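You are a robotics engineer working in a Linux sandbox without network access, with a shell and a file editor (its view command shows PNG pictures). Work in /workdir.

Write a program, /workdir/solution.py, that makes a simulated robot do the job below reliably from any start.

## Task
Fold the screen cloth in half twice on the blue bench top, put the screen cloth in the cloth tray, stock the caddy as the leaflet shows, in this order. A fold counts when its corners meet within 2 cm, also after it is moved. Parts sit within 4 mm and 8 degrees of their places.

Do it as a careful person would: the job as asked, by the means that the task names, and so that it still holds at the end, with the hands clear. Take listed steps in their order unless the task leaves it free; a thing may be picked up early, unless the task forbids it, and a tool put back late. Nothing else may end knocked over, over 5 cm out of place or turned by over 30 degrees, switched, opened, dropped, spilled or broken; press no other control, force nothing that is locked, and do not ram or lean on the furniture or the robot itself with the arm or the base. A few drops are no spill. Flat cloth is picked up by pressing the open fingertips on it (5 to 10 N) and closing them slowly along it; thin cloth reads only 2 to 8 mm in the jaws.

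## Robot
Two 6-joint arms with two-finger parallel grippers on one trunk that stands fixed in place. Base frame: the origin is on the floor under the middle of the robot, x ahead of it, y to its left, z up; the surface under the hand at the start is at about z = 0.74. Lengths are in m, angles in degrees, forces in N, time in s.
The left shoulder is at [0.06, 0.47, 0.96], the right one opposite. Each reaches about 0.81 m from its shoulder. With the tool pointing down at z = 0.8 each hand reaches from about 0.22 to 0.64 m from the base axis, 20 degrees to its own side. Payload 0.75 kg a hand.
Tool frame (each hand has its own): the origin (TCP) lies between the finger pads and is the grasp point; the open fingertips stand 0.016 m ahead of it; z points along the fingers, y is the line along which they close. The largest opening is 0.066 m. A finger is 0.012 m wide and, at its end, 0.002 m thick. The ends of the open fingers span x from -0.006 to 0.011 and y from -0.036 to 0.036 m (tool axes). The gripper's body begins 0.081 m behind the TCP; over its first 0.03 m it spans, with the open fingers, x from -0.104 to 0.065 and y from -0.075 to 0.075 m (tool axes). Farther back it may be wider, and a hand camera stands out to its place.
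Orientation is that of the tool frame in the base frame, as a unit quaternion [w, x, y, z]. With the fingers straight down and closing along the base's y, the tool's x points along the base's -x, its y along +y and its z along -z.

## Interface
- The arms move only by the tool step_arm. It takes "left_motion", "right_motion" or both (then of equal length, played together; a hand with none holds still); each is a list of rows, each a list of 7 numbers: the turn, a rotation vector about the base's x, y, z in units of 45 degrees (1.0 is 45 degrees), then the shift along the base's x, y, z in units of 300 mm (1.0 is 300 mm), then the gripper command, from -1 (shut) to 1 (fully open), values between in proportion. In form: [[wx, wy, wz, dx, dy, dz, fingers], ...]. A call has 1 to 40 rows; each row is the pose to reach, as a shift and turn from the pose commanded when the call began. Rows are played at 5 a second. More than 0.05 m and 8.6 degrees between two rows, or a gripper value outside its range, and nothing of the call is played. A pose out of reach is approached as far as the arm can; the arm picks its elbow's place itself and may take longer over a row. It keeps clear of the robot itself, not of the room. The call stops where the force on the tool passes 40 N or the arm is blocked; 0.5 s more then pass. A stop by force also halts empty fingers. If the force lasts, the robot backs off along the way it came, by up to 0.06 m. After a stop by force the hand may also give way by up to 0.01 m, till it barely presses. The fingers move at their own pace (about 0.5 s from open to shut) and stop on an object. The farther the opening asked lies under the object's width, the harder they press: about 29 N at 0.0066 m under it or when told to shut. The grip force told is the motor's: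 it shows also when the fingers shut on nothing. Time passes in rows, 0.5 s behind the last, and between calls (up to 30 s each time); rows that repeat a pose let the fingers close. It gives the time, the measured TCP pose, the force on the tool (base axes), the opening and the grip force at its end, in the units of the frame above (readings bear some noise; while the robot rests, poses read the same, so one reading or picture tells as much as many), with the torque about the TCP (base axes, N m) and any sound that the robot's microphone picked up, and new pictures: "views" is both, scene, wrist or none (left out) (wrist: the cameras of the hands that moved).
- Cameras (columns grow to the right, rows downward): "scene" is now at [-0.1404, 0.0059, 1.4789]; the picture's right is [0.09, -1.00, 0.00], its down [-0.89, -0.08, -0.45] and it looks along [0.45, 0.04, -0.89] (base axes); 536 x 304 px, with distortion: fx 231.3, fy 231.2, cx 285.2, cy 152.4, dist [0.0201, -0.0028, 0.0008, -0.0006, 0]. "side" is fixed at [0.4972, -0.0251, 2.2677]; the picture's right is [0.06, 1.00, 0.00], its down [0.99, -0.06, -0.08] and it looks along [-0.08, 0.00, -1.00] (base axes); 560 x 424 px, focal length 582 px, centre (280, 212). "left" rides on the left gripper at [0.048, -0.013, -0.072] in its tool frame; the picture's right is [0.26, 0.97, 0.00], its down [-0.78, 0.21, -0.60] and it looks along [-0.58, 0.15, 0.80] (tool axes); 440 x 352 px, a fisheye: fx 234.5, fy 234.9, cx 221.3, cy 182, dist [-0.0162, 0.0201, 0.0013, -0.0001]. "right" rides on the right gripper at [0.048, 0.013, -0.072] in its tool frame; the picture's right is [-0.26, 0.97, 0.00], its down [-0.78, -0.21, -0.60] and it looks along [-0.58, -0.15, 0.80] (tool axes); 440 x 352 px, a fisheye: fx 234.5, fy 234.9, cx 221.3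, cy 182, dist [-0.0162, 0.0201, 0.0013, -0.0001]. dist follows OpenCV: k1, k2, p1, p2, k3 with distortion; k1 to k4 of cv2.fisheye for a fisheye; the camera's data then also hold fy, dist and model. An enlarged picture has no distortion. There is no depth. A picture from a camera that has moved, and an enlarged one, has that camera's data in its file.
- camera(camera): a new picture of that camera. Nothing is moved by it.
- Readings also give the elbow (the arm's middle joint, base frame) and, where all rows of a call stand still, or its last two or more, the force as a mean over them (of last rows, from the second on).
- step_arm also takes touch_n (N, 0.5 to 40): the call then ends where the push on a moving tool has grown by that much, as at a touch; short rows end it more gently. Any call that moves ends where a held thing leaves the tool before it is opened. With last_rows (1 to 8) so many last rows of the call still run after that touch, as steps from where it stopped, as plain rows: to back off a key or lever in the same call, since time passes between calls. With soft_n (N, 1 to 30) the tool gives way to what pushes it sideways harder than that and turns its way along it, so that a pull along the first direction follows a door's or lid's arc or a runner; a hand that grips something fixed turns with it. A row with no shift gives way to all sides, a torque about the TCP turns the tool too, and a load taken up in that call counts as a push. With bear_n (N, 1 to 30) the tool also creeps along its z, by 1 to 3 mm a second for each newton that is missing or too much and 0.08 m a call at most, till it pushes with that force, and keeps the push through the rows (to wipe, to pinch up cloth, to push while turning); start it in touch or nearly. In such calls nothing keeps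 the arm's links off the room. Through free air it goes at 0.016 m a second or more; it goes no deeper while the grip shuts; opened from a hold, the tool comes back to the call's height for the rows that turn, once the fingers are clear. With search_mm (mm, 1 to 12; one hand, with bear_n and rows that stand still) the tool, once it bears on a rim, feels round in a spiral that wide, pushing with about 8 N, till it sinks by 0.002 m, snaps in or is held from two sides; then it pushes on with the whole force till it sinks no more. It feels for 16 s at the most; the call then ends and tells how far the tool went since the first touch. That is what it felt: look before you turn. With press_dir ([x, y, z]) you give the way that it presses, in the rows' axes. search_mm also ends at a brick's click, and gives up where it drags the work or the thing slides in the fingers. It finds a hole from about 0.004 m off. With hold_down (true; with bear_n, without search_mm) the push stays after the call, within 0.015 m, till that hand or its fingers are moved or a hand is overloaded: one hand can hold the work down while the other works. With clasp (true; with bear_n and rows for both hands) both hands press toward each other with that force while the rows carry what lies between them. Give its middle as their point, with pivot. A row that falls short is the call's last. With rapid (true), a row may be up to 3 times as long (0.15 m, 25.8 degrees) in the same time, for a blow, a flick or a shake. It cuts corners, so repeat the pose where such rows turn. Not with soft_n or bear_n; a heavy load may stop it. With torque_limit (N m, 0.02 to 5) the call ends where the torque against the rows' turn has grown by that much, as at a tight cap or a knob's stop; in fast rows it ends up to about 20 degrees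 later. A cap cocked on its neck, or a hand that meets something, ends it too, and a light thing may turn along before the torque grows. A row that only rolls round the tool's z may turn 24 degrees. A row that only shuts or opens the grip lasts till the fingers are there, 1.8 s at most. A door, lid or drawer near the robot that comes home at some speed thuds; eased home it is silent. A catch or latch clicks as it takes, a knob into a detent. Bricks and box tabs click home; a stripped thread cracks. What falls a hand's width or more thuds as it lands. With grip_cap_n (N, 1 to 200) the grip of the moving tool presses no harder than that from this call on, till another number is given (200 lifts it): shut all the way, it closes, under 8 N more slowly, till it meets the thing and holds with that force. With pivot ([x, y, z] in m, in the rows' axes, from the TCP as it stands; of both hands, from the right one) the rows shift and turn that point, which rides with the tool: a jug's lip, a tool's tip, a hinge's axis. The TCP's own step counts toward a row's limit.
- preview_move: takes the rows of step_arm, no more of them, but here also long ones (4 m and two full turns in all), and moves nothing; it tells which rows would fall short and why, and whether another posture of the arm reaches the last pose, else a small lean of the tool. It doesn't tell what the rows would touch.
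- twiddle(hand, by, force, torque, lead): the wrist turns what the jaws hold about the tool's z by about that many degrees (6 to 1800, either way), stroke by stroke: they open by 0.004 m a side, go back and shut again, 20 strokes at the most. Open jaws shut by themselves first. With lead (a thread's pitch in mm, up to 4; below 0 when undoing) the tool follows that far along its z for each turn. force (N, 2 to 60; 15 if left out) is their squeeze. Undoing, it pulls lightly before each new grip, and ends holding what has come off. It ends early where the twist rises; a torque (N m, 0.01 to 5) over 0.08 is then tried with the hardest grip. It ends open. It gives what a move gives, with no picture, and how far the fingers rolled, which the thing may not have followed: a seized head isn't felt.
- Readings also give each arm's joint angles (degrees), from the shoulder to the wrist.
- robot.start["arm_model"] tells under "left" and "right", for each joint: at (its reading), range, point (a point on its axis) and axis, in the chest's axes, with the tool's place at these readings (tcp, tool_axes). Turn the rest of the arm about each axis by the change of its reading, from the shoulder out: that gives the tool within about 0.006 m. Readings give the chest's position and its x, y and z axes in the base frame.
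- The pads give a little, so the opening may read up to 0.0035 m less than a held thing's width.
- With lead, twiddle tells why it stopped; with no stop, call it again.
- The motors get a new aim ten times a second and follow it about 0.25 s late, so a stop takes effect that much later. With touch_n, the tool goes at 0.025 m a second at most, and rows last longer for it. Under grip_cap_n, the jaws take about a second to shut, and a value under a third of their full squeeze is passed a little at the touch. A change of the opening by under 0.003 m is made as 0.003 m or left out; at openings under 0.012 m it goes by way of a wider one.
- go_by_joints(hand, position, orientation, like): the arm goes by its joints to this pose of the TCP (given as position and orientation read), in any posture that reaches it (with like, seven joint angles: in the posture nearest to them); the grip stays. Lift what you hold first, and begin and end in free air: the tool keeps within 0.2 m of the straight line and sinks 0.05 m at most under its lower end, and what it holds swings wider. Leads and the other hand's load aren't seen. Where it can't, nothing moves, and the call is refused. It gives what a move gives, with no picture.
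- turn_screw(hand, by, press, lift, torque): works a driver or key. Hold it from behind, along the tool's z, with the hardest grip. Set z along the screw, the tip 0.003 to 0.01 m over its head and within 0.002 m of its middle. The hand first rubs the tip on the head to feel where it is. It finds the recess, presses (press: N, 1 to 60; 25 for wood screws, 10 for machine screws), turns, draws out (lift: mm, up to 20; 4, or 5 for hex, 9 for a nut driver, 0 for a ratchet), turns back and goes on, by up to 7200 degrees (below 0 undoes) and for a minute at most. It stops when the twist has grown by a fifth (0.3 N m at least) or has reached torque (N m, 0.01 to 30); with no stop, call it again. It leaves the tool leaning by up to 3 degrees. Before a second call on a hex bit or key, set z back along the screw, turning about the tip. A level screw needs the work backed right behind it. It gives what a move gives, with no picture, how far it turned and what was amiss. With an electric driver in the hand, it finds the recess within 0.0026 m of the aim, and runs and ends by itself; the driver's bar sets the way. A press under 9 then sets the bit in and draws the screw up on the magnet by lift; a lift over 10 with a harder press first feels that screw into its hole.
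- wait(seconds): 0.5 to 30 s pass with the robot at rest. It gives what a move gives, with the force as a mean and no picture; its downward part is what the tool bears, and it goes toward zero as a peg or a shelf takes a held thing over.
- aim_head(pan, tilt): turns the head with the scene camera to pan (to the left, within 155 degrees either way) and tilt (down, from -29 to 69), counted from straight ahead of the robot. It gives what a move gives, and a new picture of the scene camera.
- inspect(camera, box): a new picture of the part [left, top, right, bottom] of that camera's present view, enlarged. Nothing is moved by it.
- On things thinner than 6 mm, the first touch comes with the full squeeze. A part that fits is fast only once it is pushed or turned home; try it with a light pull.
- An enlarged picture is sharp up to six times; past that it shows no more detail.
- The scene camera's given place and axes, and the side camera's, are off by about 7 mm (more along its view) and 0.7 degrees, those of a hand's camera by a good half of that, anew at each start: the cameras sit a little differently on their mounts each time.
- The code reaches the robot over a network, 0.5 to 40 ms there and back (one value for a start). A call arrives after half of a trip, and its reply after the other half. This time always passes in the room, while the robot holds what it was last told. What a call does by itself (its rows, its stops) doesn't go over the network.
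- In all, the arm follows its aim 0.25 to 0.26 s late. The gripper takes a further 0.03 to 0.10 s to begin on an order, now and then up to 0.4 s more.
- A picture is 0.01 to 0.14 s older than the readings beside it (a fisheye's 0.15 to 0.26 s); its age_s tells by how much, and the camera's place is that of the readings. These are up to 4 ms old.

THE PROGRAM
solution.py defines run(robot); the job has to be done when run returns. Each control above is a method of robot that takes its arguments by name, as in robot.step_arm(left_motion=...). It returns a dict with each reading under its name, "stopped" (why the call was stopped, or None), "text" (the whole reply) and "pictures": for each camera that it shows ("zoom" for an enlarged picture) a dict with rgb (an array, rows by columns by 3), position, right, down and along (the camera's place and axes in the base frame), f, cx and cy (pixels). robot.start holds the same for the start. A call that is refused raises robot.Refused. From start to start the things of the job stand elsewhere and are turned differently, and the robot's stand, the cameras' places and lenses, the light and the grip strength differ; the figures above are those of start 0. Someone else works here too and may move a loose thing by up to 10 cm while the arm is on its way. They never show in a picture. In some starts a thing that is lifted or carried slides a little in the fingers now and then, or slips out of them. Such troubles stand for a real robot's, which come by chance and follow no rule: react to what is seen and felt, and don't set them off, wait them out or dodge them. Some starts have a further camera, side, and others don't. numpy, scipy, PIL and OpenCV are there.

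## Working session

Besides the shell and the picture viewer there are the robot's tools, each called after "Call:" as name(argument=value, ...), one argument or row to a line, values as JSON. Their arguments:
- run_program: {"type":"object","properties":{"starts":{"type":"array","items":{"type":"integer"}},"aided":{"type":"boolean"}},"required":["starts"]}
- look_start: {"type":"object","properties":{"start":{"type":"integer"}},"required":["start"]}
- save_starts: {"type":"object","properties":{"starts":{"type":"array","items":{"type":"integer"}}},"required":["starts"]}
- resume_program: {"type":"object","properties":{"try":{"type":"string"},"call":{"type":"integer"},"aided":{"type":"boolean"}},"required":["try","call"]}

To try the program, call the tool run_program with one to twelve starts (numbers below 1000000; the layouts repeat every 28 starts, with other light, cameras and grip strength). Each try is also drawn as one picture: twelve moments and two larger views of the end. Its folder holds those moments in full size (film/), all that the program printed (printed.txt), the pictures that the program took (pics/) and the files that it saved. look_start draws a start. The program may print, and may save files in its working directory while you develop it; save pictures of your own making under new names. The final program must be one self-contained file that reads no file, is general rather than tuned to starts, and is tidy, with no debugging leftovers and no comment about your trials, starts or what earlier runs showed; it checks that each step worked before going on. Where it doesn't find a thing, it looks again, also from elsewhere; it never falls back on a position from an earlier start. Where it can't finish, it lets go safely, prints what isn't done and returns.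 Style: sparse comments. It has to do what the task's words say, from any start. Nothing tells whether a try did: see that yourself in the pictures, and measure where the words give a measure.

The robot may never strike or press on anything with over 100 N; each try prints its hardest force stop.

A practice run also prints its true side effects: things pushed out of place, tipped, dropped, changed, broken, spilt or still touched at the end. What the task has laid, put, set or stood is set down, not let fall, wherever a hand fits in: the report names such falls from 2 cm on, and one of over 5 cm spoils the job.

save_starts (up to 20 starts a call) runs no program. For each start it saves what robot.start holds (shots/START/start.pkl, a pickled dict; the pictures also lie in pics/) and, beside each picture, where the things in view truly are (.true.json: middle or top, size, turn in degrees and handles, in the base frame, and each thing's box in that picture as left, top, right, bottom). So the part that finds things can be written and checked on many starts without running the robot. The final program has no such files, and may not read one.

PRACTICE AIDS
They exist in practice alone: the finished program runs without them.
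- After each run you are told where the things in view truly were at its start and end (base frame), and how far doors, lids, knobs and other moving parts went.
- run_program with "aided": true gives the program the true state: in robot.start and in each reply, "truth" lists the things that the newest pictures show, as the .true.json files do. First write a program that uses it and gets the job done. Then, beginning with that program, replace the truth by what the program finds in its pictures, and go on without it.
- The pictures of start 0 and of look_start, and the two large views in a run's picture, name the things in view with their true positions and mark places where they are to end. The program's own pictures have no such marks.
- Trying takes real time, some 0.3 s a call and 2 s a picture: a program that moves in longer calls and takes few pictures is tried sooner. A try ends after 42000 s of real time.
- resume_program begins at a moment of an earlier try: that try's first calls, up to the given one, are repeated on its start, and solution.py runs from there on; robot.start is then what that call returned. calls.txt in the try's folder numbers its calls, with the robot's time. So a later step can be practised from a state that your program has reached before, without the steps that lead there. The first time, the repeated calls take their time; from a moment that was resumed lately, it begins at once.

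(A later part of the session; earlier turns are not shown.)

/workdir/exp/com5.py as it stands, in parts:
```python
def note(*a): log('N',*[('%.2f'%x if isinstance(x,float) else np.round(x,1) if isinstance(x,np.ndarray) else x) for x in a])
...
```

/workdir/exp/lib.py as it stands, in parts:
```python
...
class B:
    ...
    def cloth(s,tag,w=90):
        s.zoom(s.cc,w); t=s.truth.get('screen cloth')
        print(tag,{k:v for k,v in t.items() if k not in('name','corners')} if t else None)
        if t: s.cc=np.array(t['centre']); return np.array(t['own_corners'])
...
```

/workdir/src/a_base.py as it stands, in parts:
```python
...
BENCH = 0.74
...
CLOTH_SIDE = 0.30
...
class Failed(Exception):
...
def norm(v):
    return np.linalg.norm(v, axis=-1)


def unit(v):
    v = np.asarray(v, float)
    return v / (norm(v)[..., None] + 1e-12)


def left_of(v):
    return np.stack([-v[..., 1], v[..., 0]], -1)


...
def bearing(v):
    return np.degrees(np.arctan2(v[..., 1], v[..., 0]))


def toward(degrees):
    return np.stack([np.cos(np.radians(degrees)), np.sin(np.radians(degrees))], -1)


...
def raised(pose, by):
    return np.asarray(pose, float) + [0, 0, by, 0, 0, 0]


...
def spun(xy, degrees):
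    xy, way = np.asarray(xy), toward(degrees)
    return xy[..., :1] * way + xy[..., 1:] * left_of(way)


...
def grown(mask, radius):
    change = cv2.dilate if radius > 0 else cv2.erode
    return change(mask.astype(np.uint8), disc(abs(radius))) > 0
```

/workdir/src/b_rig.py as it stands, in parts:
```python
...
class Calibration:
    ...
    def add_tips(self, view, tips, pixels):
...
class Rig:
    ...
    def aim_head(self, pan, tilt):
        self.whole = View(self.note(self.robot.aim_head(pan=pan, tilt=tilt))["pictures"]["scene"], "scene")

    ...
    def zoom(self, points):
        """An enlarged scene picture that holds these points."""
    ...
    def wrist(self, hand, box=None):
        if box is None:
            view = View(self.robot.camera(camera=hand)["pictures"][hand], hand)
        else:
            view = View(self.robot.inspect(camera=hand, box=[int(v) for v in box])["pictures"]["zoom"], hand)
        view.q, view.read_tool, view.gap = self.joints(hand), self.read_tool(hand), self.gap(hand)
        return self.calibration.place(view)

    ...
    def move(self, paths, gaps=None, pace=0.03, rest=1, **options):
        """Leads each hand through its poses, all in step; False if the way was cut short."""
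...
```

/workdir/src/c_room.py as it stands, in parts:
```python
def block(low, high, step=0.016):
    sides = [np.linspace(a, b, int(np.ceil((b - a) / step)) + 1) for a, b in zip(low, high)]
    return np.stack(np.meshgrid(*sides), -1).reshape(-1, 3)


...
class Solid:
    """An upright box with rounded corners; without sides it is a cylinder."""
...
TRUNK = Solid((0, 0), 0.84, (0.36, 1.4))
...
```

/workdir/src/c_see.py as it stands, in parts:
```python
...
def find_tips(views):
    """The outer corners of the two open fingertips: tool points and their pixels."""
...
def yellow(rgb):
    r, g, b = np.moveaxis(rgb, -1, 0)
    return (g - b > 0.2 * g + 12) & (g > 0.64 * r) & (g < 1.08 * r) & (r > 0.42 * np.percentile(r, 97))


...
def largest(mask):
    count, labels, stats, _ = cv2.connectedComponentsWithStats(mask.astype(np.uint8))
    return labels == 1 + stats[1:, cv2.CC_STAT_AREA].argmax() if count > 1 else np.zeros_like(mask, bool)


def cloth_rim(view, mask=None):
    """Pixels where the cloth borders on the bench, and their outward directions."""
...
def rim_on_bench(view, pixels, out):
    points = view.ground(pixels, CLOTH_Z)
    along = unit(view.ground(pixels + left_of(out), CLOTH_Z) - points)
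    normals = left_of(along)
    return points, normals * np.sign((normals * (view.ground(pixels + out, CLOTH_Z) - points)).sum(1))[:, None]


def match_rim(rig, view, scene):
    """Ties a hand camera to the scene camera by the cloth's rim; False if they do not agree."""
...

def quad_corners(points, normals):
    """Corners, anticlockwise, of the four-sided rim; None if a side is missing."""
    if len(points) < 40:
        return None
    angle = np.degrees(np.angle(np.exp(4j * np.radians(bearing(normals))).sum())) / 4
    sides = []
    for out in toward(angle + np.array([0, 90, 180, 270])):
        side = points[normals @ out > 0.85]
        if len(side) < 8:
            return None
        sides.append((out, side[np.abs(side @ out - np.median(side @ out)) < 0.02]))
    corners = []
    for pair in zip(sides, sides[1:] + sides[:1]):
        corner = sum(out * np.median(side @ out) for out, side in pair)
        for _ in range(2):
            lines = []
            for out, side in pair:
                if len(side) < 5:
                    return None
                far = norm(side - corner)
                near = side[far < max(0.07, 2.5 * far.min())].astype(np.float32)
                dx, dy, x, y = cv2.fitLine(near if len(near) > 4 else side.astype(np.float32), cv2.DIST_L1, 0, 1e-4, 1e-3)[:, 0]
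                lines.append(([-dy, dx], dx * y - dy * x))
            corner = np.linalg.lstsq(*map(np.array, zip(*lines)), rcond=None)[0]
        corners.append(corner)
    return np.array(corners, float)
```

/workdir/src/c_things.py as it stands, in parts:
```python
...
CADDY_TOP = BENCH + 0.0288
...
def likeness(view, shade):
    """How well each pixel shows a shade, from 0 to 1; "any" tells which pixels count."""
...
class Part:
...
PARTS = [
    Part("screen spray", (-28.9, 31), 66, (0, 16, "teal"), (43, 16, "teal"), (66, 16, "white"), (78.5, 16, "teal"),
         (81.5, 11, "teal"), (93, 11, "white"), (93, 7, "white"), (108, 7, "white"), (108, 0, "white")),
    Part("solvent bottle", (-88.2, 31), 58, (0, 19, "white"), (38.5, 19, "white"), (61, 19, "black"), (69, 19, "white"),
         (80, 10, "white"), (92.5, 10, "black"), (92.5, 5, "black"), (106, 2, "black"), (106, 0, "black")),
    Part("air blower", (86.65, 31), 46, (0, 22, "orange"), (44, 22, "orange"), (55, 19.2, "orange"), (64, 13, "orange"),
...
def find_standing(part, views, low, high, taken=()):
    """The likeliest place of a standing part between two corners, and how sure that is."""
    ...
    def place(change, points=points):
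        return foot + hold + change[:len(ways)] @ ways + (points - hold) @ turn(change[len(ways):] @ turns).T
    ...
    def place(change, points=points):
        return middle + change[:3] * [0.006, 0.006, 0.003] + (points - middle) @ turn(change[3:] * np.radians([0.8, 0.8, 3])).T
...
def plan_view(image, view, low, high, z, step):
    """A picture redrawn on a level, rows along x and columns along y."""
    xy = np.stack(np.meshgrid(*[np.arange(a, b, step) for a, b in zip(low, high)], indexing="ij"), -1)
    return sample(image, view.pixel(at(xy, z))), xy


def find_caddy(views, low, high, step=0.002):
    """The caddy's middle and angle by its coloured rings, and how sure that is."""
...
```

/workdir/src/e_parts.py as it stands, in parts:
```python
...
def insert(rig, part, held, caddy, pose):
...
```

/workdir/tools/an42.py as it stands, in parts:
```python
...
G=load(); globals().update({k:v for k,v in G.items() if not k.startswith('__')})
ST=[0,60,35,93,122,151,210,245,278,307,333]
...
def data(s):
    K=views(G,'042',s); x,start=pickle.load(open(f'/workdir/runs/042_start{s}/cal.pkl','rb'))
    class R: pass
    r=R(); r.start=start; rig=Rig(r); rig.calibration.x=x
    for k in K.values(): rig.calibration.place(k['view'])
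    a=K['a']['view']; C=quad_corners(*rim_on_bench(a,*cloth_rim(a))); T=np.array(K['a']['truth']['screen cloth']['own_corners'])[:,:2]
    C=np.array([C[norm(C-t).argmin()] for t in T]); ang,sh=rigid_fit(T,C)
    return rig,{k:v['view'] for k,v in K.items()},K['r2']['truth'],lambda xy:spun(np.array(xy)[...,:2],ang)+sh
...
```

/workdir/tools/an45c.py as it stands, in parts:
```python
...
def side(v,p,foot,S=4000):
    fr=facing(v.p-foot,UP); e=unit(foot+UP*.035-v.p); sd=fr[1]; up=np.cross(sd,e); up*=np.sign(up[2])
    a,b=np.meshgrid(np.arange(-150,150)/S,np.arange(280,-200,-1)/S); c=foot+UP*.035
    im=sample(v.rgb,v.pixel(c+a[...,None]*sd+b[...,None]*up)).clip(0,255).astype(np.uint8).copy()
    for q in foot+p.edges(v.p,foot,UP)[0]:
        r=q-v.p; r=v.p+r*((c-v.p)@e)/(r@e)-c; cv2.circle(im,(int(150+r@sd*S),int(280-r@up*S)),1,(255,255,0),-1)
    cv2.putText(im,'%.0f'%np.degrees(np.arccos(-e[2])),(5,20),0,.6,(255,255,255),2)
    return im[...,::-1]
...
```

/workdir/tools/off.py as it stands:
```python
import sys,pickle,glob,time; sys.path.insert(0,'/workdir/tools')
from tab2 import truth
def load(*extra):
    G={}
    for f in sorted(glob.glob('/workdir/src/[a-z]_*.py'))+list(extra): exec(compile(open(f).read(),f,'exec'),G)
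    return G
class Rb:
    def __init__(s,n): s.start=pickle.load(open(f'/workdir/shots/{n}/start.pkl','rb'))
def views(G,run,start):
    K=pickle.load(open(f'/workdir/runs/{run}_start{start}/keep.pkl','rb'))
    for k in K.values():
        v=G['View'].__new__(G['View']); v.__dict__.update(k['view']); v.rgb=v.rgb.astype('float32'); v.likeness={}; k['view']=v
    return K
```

View /workdir/v/m.png

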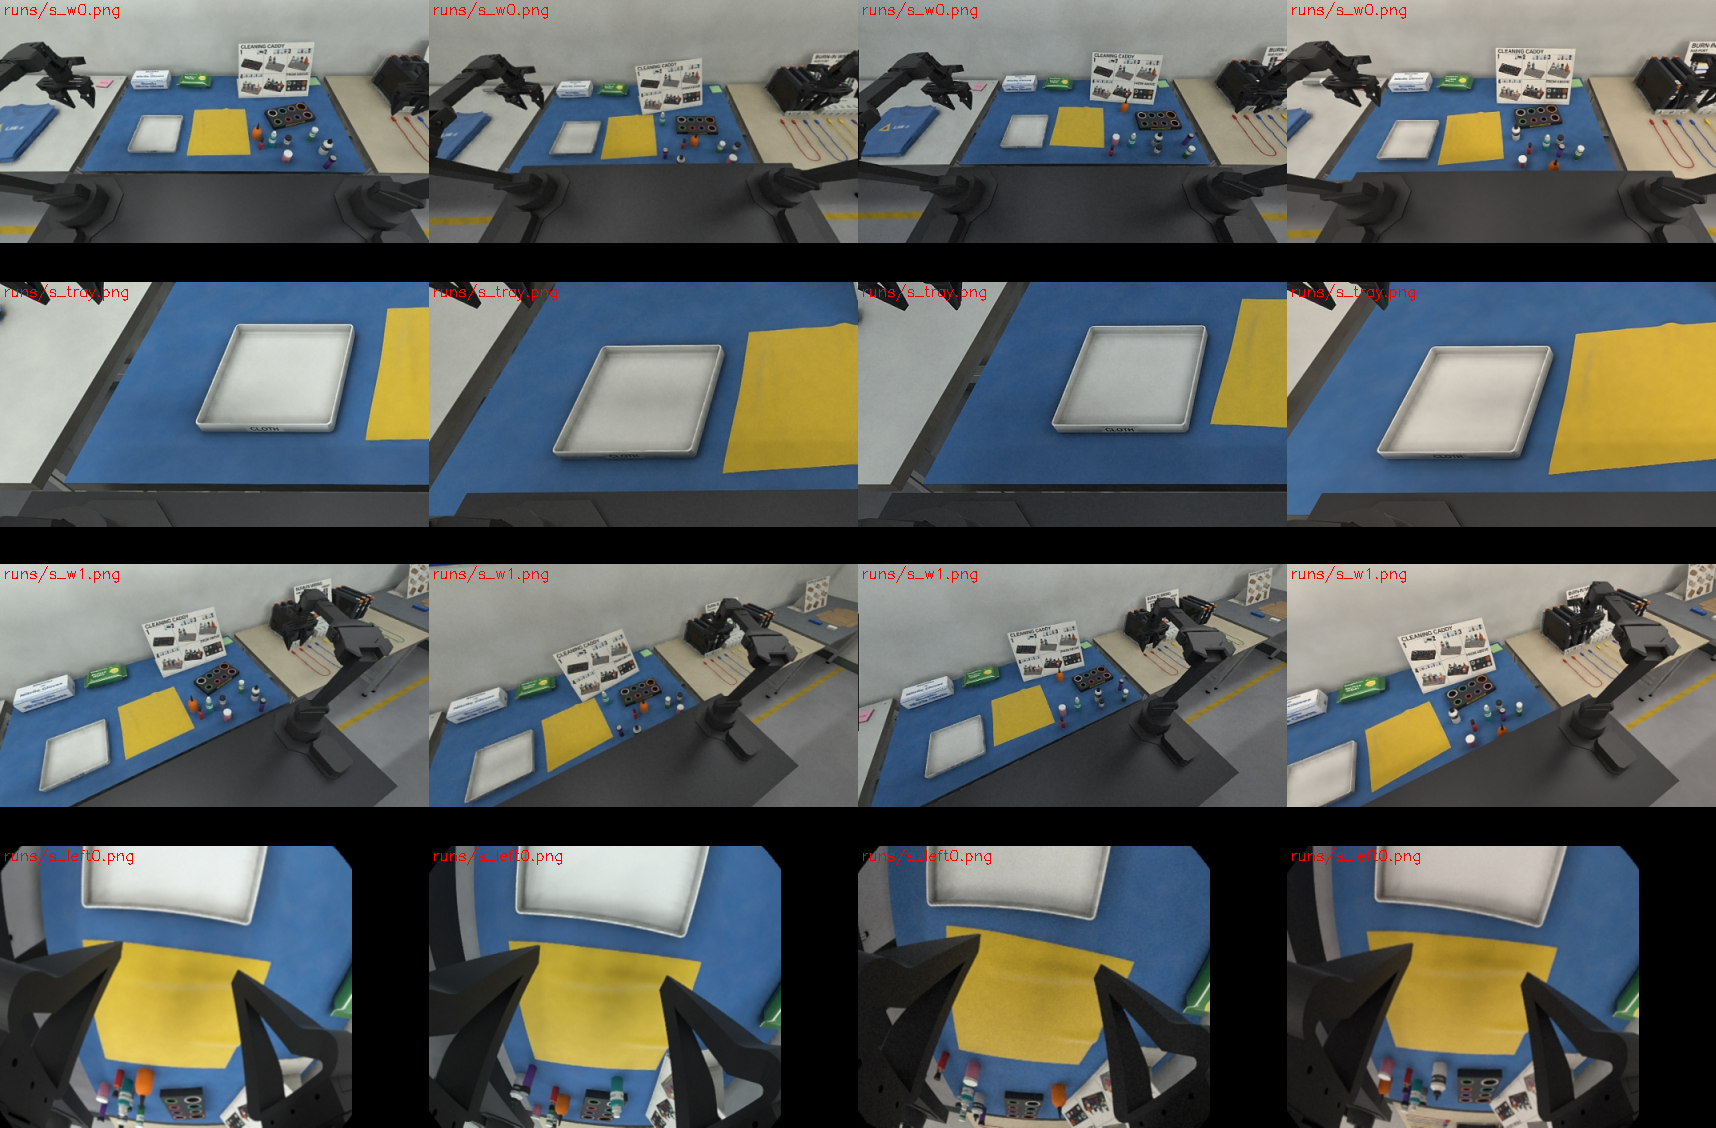

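```bash
cd /workdir && cat > src/d_bench.py <<'E'


PARK = {"left": np.array([0.35, 0.52, 1.04, 0, 0, 0]), "right": np.array([0.32, -0.6, 1.04, 0, 0, 0])}
LOOKOUTS = np.array([[0.27, -0.3, 1.0, 0, -5, 0], [0.33, -0.52, 1.0, 60, 0, 0], [0.36, -0.1, 1.0, -70, 0, 0]])
RIGHT_SIDE = np.array([[0.17, -0.66], [0.74, 0.14]])
LEFT_SIDE = np.array([[0.17, 0.05], [0.72, 0.74]])
TRAY_SIDE, TRAY_TOP = 0.22, BENCH + 0.025


class Frame:
    """Plane axes: u at an angle from the base's x, v to its left."""

    def __init__(self, origin, angle):
        self.origin, self.angle = np.array(origin[:2], float), angle
        self.u = toward(angle)
        self.v = left_of(self.u)

    def xy(self, s, t=0.0):
        return self.origin + np.multiply.outer(s, self.u) + np.multiply.outer(t, self.v)

    def local(self, xy):
        return spun(np.asarray(xy)[..., :2] - self.origin, -self.angle)


def between(a, b, share):
    return Frame(a.origin + (b.origin - a.origin) * share, a.angle + (b.angle - a.angle) * share)


def area(low, high, z=BENCH):
    return block([*low, z], [*high, z], 9)


def around(xy, half):
    return area(xy - half, xy + half)


def go(rig, paths, gaps=None, **options):
    if not rig.move(paths, gaps, **options):
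        raise Failed("an arm was held up on its way")


def park(rig, *hands):
    paths = {}
    for hand in hands:
        pose = rig.pose(hand)
        paths[hand] = [raised(pose, max(0, BENCH + 0.18 - pose[2])), PARK[hand]]
    go(rig, paths, pace=0.04)


def find_tray(view, step=0.002):
    pale = sum(likeness(view, shade) for shade in ("white", "grey")) + yellow(view.rgb)
    plan, xy = plan_view(pale.astype(np.float32), view, *LEFT_SIDE, (BENCH + TRAY_TOP) / 2, step)
    for outline in cv2.findContours(grown(grown(plan > 0.3, 2), -2).astype(np.uint8), cv2.RETR_EXTERNAL, cv2.CHAIN_APPROX_SIMPLE)[0]:
        middle, sides, angle = cv2.minAreaRect(outline)
        if (np.abs(np.array(sides) * step - TRAY_SIDE - 0.012) < 0.022).all() and cv2.contourArea(outline) > 0.88 * np.prod(sides):
            return Frame(LEFT_SIDE[0] + np.array(middle[::-1]) * step, (45 - angle) % 90 - 45)
    return None


def find_edge(view):
    """From which x on the bench top is seen."""
    plan, xy = plan_view(likeness(view, "bench"), view, (0.17, LEFT_SIDE[0, 1]), (0.4, 0.55), BENCH, 0.002)
    return xy[((plan > 0.2).mean(1) > 0.3).argmax(), 0, 0]


class Bench:
    """Where the things were last seen."""

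    def __init__(self, rig):
        self.rig, self.parts, self.caddy, self.tray, self.edge = rig, {}, None, None, None

    def solids(self, but=()):
        caddy = Solid(self.caddy[:2], CADDY_TOP, (0.24, 0.125), angle=self.caddy[2])
        tray = Solid(self.tray.origin, TRAY_TOP, (TRAY_SIDE, TRAY_SIDE), angle=self.tray.angle)
        return [TRUNK, caddy, tray] + [solid for part, xy in self.parts.items() if part not in but for solid in part.solids(xy)]

    def hole(self, part):
        return self.caddy[:2] + spun(part.hole, self.caddy[2])

    def see_tray(self):
        for pan in (0, 25):
            self.rig.aim_head(pan, 50)
            view = self.rig.zoom(area(*LEFT_SIDE))
            self.tray, self.edge = find_tray(view), find_edge(view)
            note("tray", self, view)
            if self.tray is not None:
                return self.rig.aim_head(0, 50)
        raise Failed("the cloth tray is not to be seen")

    def see_parts(self):
        self.rig.aim_head(0, 50)
        views = [self.rig.zoom(area(*RIGHT_SIDE, BENCH + 0.04))]
        for pose in LOOKOUTS:
            go(self.rig, {"right": pose}, rest=2, pace=0.04)
            views.append(self.rig.wrist("right"))
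            self.caddy, sure = find_caddy(views, *RIGHT_SIDE)
            found = {part: find_standing(part, views, *RIGHT_SIDE) for part in PARTS}
            self.parts = {part: xy for part, (xy, evidence) in found.items() if evidence > 0.4}
            note("parts", self, sure, found, views)
            if sure > 0.15 and len(self.parts) == len(PARTS):
                return
        raise Failed("the caddy or one of its parts is not to be seen")


def see_cloth(rig):
    """An enlarged picture of the cloth."""
    for pan in (0, 20, -20):
        rig.aim_head(pan, 50)
        whole = rig.calibration.place(rig.whole)
        plan, xy = plan_view(yellow(whole.rgb).astype(np.float32), whole, (0.17, -0.4), (0.8, 0.5), BENCH, 0.005)
        points = xy[largest(plan > 0.5)]
        if len(points) > 400:
            return rig.zoom(area(points.min(0) - 0.04, points.max(0) + 0.04))
    raise Failed("the screen cloth is not to be seen")


def corners_in(rig, view):
    """The spread cloth's corners: far left, near left, near right, far right."""
    corners = quad_corners(*rim_on_bench(rig.calibration.place(view), *cloth_rim(view)))
    if corners is None:
        raise Failed("the screen cloth does not lie spread out")
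    return corners


def has_moved(rig, before, now):
    """Whether the cloth's rim, as far as it is seen now, has left its place."""
    (known, known_normals), (points, normals) = (rim_on_bench(rig.calibration.place(view), *cloth_rim(view)) for view in (before, now))
    return len(points) > 40 and np.mean(cKDTree(np.c_[known, 0.02 * known_normals]).query(np.c_[points, 0.02 * normals])[0] > 0.008) > 0.3


def calibrate(rig, hand, side):
    """Ties a hand to the scene camera by looking at the cloth from four sides."""
    arm = rig.arms[hand]
    for _ in range(3):
        scene, views = see_cloth(rig), []
        middle = corners_in(rig, scene).mean(0)
        for back, aside, z, twist, tilt, roll in ((0.01, 0.19, 0.92, -10, 0, 0), (0.12, 0.16, 0.99, -25, 10, 8),
                                                  (0.13, 0.1, 0.91, 30, 0, -8), (0.19, -0.04, 0.96, -15, 12, 0)):
            out = np.array([max(0.27, middle[0] - back), middle[1] + side * aside]) - arm.shoulder[:2]
            xy = arm.shoulder[:2] + unit(out) * min(norm(out), 0.55)
            go(rig, {hand: np.r_[xy, z, bearing(middle - xy) + side * twist, tilt, side * roll]}, rest=2, pace=0.04)
            views.append(rig.wrist(hand))
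        park(rig, hand)
        tips = find_tips(views)
        if tips is not None and not has_moved(rig, scene, rig.zoom(around(middle, 0.25))):
            rig.calibration.add_tips(views[-1], *tips)
            if sum(match_rim(rig, view, scene) for view in views) >= 3:
                return
    raise Failed(f"the {hand} hand's camera does not agree with the head's")
E
python - <<'E'
s=open('/workdir/src/c_see.py').read()
a=s.index('def quad_corners')
s=s[:a]+'''def quad_corners(points, normals):
    """Corners, anticlockwise, of the square rim, of which one side may be hidden; None if more is."""
    if len(points) < 40:
        return None
    outs = toward(np.degrees(np.angle(np.exp(4j * np.radians(bearing(normals))).sum())) / 4 + np.array([0, 90, 180, 270]))
    sides = [points[normals @ out > 0.85] for out in outs]
    sides = [side[np.abs(side @ out - np.median(side @ out)) < 0.02] if len(side) else side for side, out in zip(sides, outs)]
    seen = [len(side) > 8 and np.ptp(side @ left_of(out)) > 0.1 for side, out in zip(sides, outs)]
    if sum(seen) < 3:
        return None
    sides = [sides[k] if seen[k] else sides[k - 2] + outs[k] * (CLOTH_SIDE - 0.002) for k in range(4)]
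    corners = []
    for pair in ((0, 1), (1, 2), (2, 3), (3, 0)):
        corner = sum(outs[k] * np.median(sides[k] @ outs[k]) for k in pair)
        for _ in range(2):
            lines = []
            for k in pair:
                far = norm(sides[k] - corner)
                near = sides[k][far <= max(0.07, far.min() + 0.06, np.sort(far)[5])].astype(np.float32)
                dx, dy, x, y = cv2.fitLine(near, cv2.DIST_L1, 0, 1e-4, 1e-3)[:, 0]
                lines.append(([-dy, dx], dx * y - dy * x))
            corner = np.linalg.lstsq(*map(np.array, zip(*lines)), rcond=None)[0]
        corners.append(corner)
    return np.array(corners, float)


'''
open('/workdir/src/c_see.py','w').write(s.rstrip('\n')+'\n')
E
cat > tools/an42e.py <<'E'
import sys; sys.path.insert(0,'/workdir/tools')
from an42 import *
G['note']=lambda *a:0
for s in ST:
    rig,V,T,to=data(s); t=find_tray(V['tray']); t2=find_tray(V['w0']); tt=T['cloth tray inside']
    C=corners_in(rig,V['a']); 
    print(s,[None if x is None else ((x.origin-to(tt['top']))*1000,round(x.angle,1)) for x in(t,t2)],tt['yaw'],'edge %.3f %.3f'%(find_edge(V['tray']),T['blue bench top']['top'][0]-.345),has_moved(rig,V['a'],V['w0']),((C-to(T['screen cloth']['own_corners'])[[3,0,1,2]])*1000).ravel().round())
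K=views(G,'042',180); v=K['a']['view']; print(quad_corners(*rim_on_bench(v,*cloth_rim(v))).round(3).tolist(),K['a']['truth']['screen cloth']['own_corners'])
E
python tools/an42e.py; grep -n "def spread_out" -A32 exp/d_cloth.py | head -60
```

```text
0 [(array([3.41, 1.05]), 0.0), (array([4.41, 3.05]), 0.0)] -90.0 edge 0.236 0.240 False [-1. -1. -0.  0.  1.  0.  0.  0.]
60 [(array([3.59, 1.45]), 0.0), (array([5.76, 4.05]), 0.9)] -90.0 edge 0.236 0.190 False [ 0. -0. -1.  1. -0. -0.  1. -0.]
35 [(array([3.69, 1.19]), 0.0), (array([6.69, 3.19]), 0.0)] -90.0 edge 0.236 0.190 False [-0. -1. -0.  0. -0.  0.  1.  0.]
93 [(array([2.99, 1.  ]), 0.0), (array([3.99, 3.  ]), 0.0)] -90.0 edge 0.236 0.240 False [-1. -0.  1. -0.  1.  0. -1.  0.]
122 [(array([2.48, 0.66]), 0.0), None] -90.0 edge 0.236 0.240 False [-1. -1.  1.  0.  1.  0. -0.  0.]
151 [(array([4.07, 2.37]), 0.0), (array([5.07, 4.37]), 0.0)] -90.0 edge 0.236 0.190 False [-0. -0.  0.  0.  0. -0. -0.  0.]
210 [(array([3.34, 1.41]), 0.0), (array([4.34, 3.41]), 0.0)] -90.0 edge 0.236 0.190 False [-1. -0.  0.  1.  0. -1. -0. -0.]
245 [(array([4.43, 0.5 ]), 0.0), (array([4.43, 2.5 ]), 0.0)] -90.0 edge 0.236 0.190 False [-1. -1.  1.  0.  1.  0. -0.  1.]
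278 [(array([2.9 , 1.36]), 0.0), (array([5.9 , 3.36]), 0.0)] -90.0 edge 0.288 0.290 False [ 0. -0. -0.  0. -0. -0.  0.  0.]
307 [(array([3.56, 0.39]), 0.0), (array([4.56, 2.39]), 0.0)] -90.0 edge 0.236 0.190 False [-1. -1.  0.  0.  1.  0. -1. -0.]
333 [(array([2.9 , 2.36]), 0.0), (array([5.9 , 4.36]), 0.0)] -90.0 edge 0.236 0.190 False [-1. -0.  0.  1.  1. -0. -0. -0.]
[[0.466, 0.302], [0.168, 0.29], [0.191, -0.008], [0.488, 0.017]] [[0.192, 0.293, 0.741], [0.207, -0.004, 0.741], [0.505, 0.016, 0.742], [0.488, 0.304, 0.741]]
149:def spread_out(rig, left, right, frame):
150-    """Lifts the cloth by two points 3 cm inside one edge and lays it flat round the frame's origin."""
151-    for gap, force in ((0.04, 5), (0.036, 7), (0.042, 5), (0.038, 8)):
152-        middle, angle, span = pinch_line(rig, left, right, gap, force)
153-        log("P", gap, force, [rig.gap(hand) for hand in HANDS])
154-        if all(0.001 < rig.gap(hand) < 0.0033 for hand in HANDS):
155-            break
156-        put_back(rig, middle, angle, span, gap)
157-    else:
158-        return None
159-    over = frame.xy(0, HALF)
160-    follow(rig, [(middle + (over - middle) * k, BENCH + z, angle + (frame.angle - angle) * k)
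161-                 for k, z in ((0, 0.04), (0.3, 0.15), (0.7, 0.26), (1, 0.30))], span, pace=0.02, rest=6)
162-    gaps = [rig.gap(hand) for hand in HANDS]
163-    follow(rig, [(frame.xy(0, t), BENCH + z, frame.angle)
164-                 for t, z in ((HALF + 0.01, 0.27), (0.13, 0.24), (0, 0.125), (-0.095, 0.035), (-0.115, 0.014))], span, pace=0.015)
165-    rig.grip(dict.fromkeys(HANDS, 0.03), rows=3, grip_cap_n=200)
166-    follow(rig, [(frame.xy(0, t), BENCH + z, frame.angle) for t, z in ((-0.125, 0.03), (-0.11, 0.08), (-0.06, 0.16))], span, pace=0.015)
167-    return gaps
168-
169-
170-def draw_top(rig, frame, s, t, by, gap=0.05, force=5):
171-    """Draws the top layer along u with one finger, while the other stands on the bench beyond s."""
172-    touch_down(rig, {"left": left_at(rig, frame, s + 0.016 - gap / 2, t, CLOTH_Z + 0.002, 2.5)}, gap, force)
173-    rake(rig, frame.u, gap, gap - by, 0.003, 0.5, 4, 200)
174-    rig.move({"left": raised(rig.pose("left"), 0.04)}, pace=0.012)
175-
176-
177-def take_end(rig, frame, s, t, side, roll=2, ramp=2, lead=0.010, force=4, off=0.005, gap=0.064):
178-    """Gathers all layers at the end s; side is 1 at the end toward u and -1 at the other."""
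179-    pose = left_at(rig, frame, s + side * (off - gap / 2), t, CLOTH_Z + 0.001, side * roll)
180-    rig.move({"left": raised(pose, 0.08)}, {"left": gap})
181-    touch_down(rig, {"left": pose}, gap, force)
```

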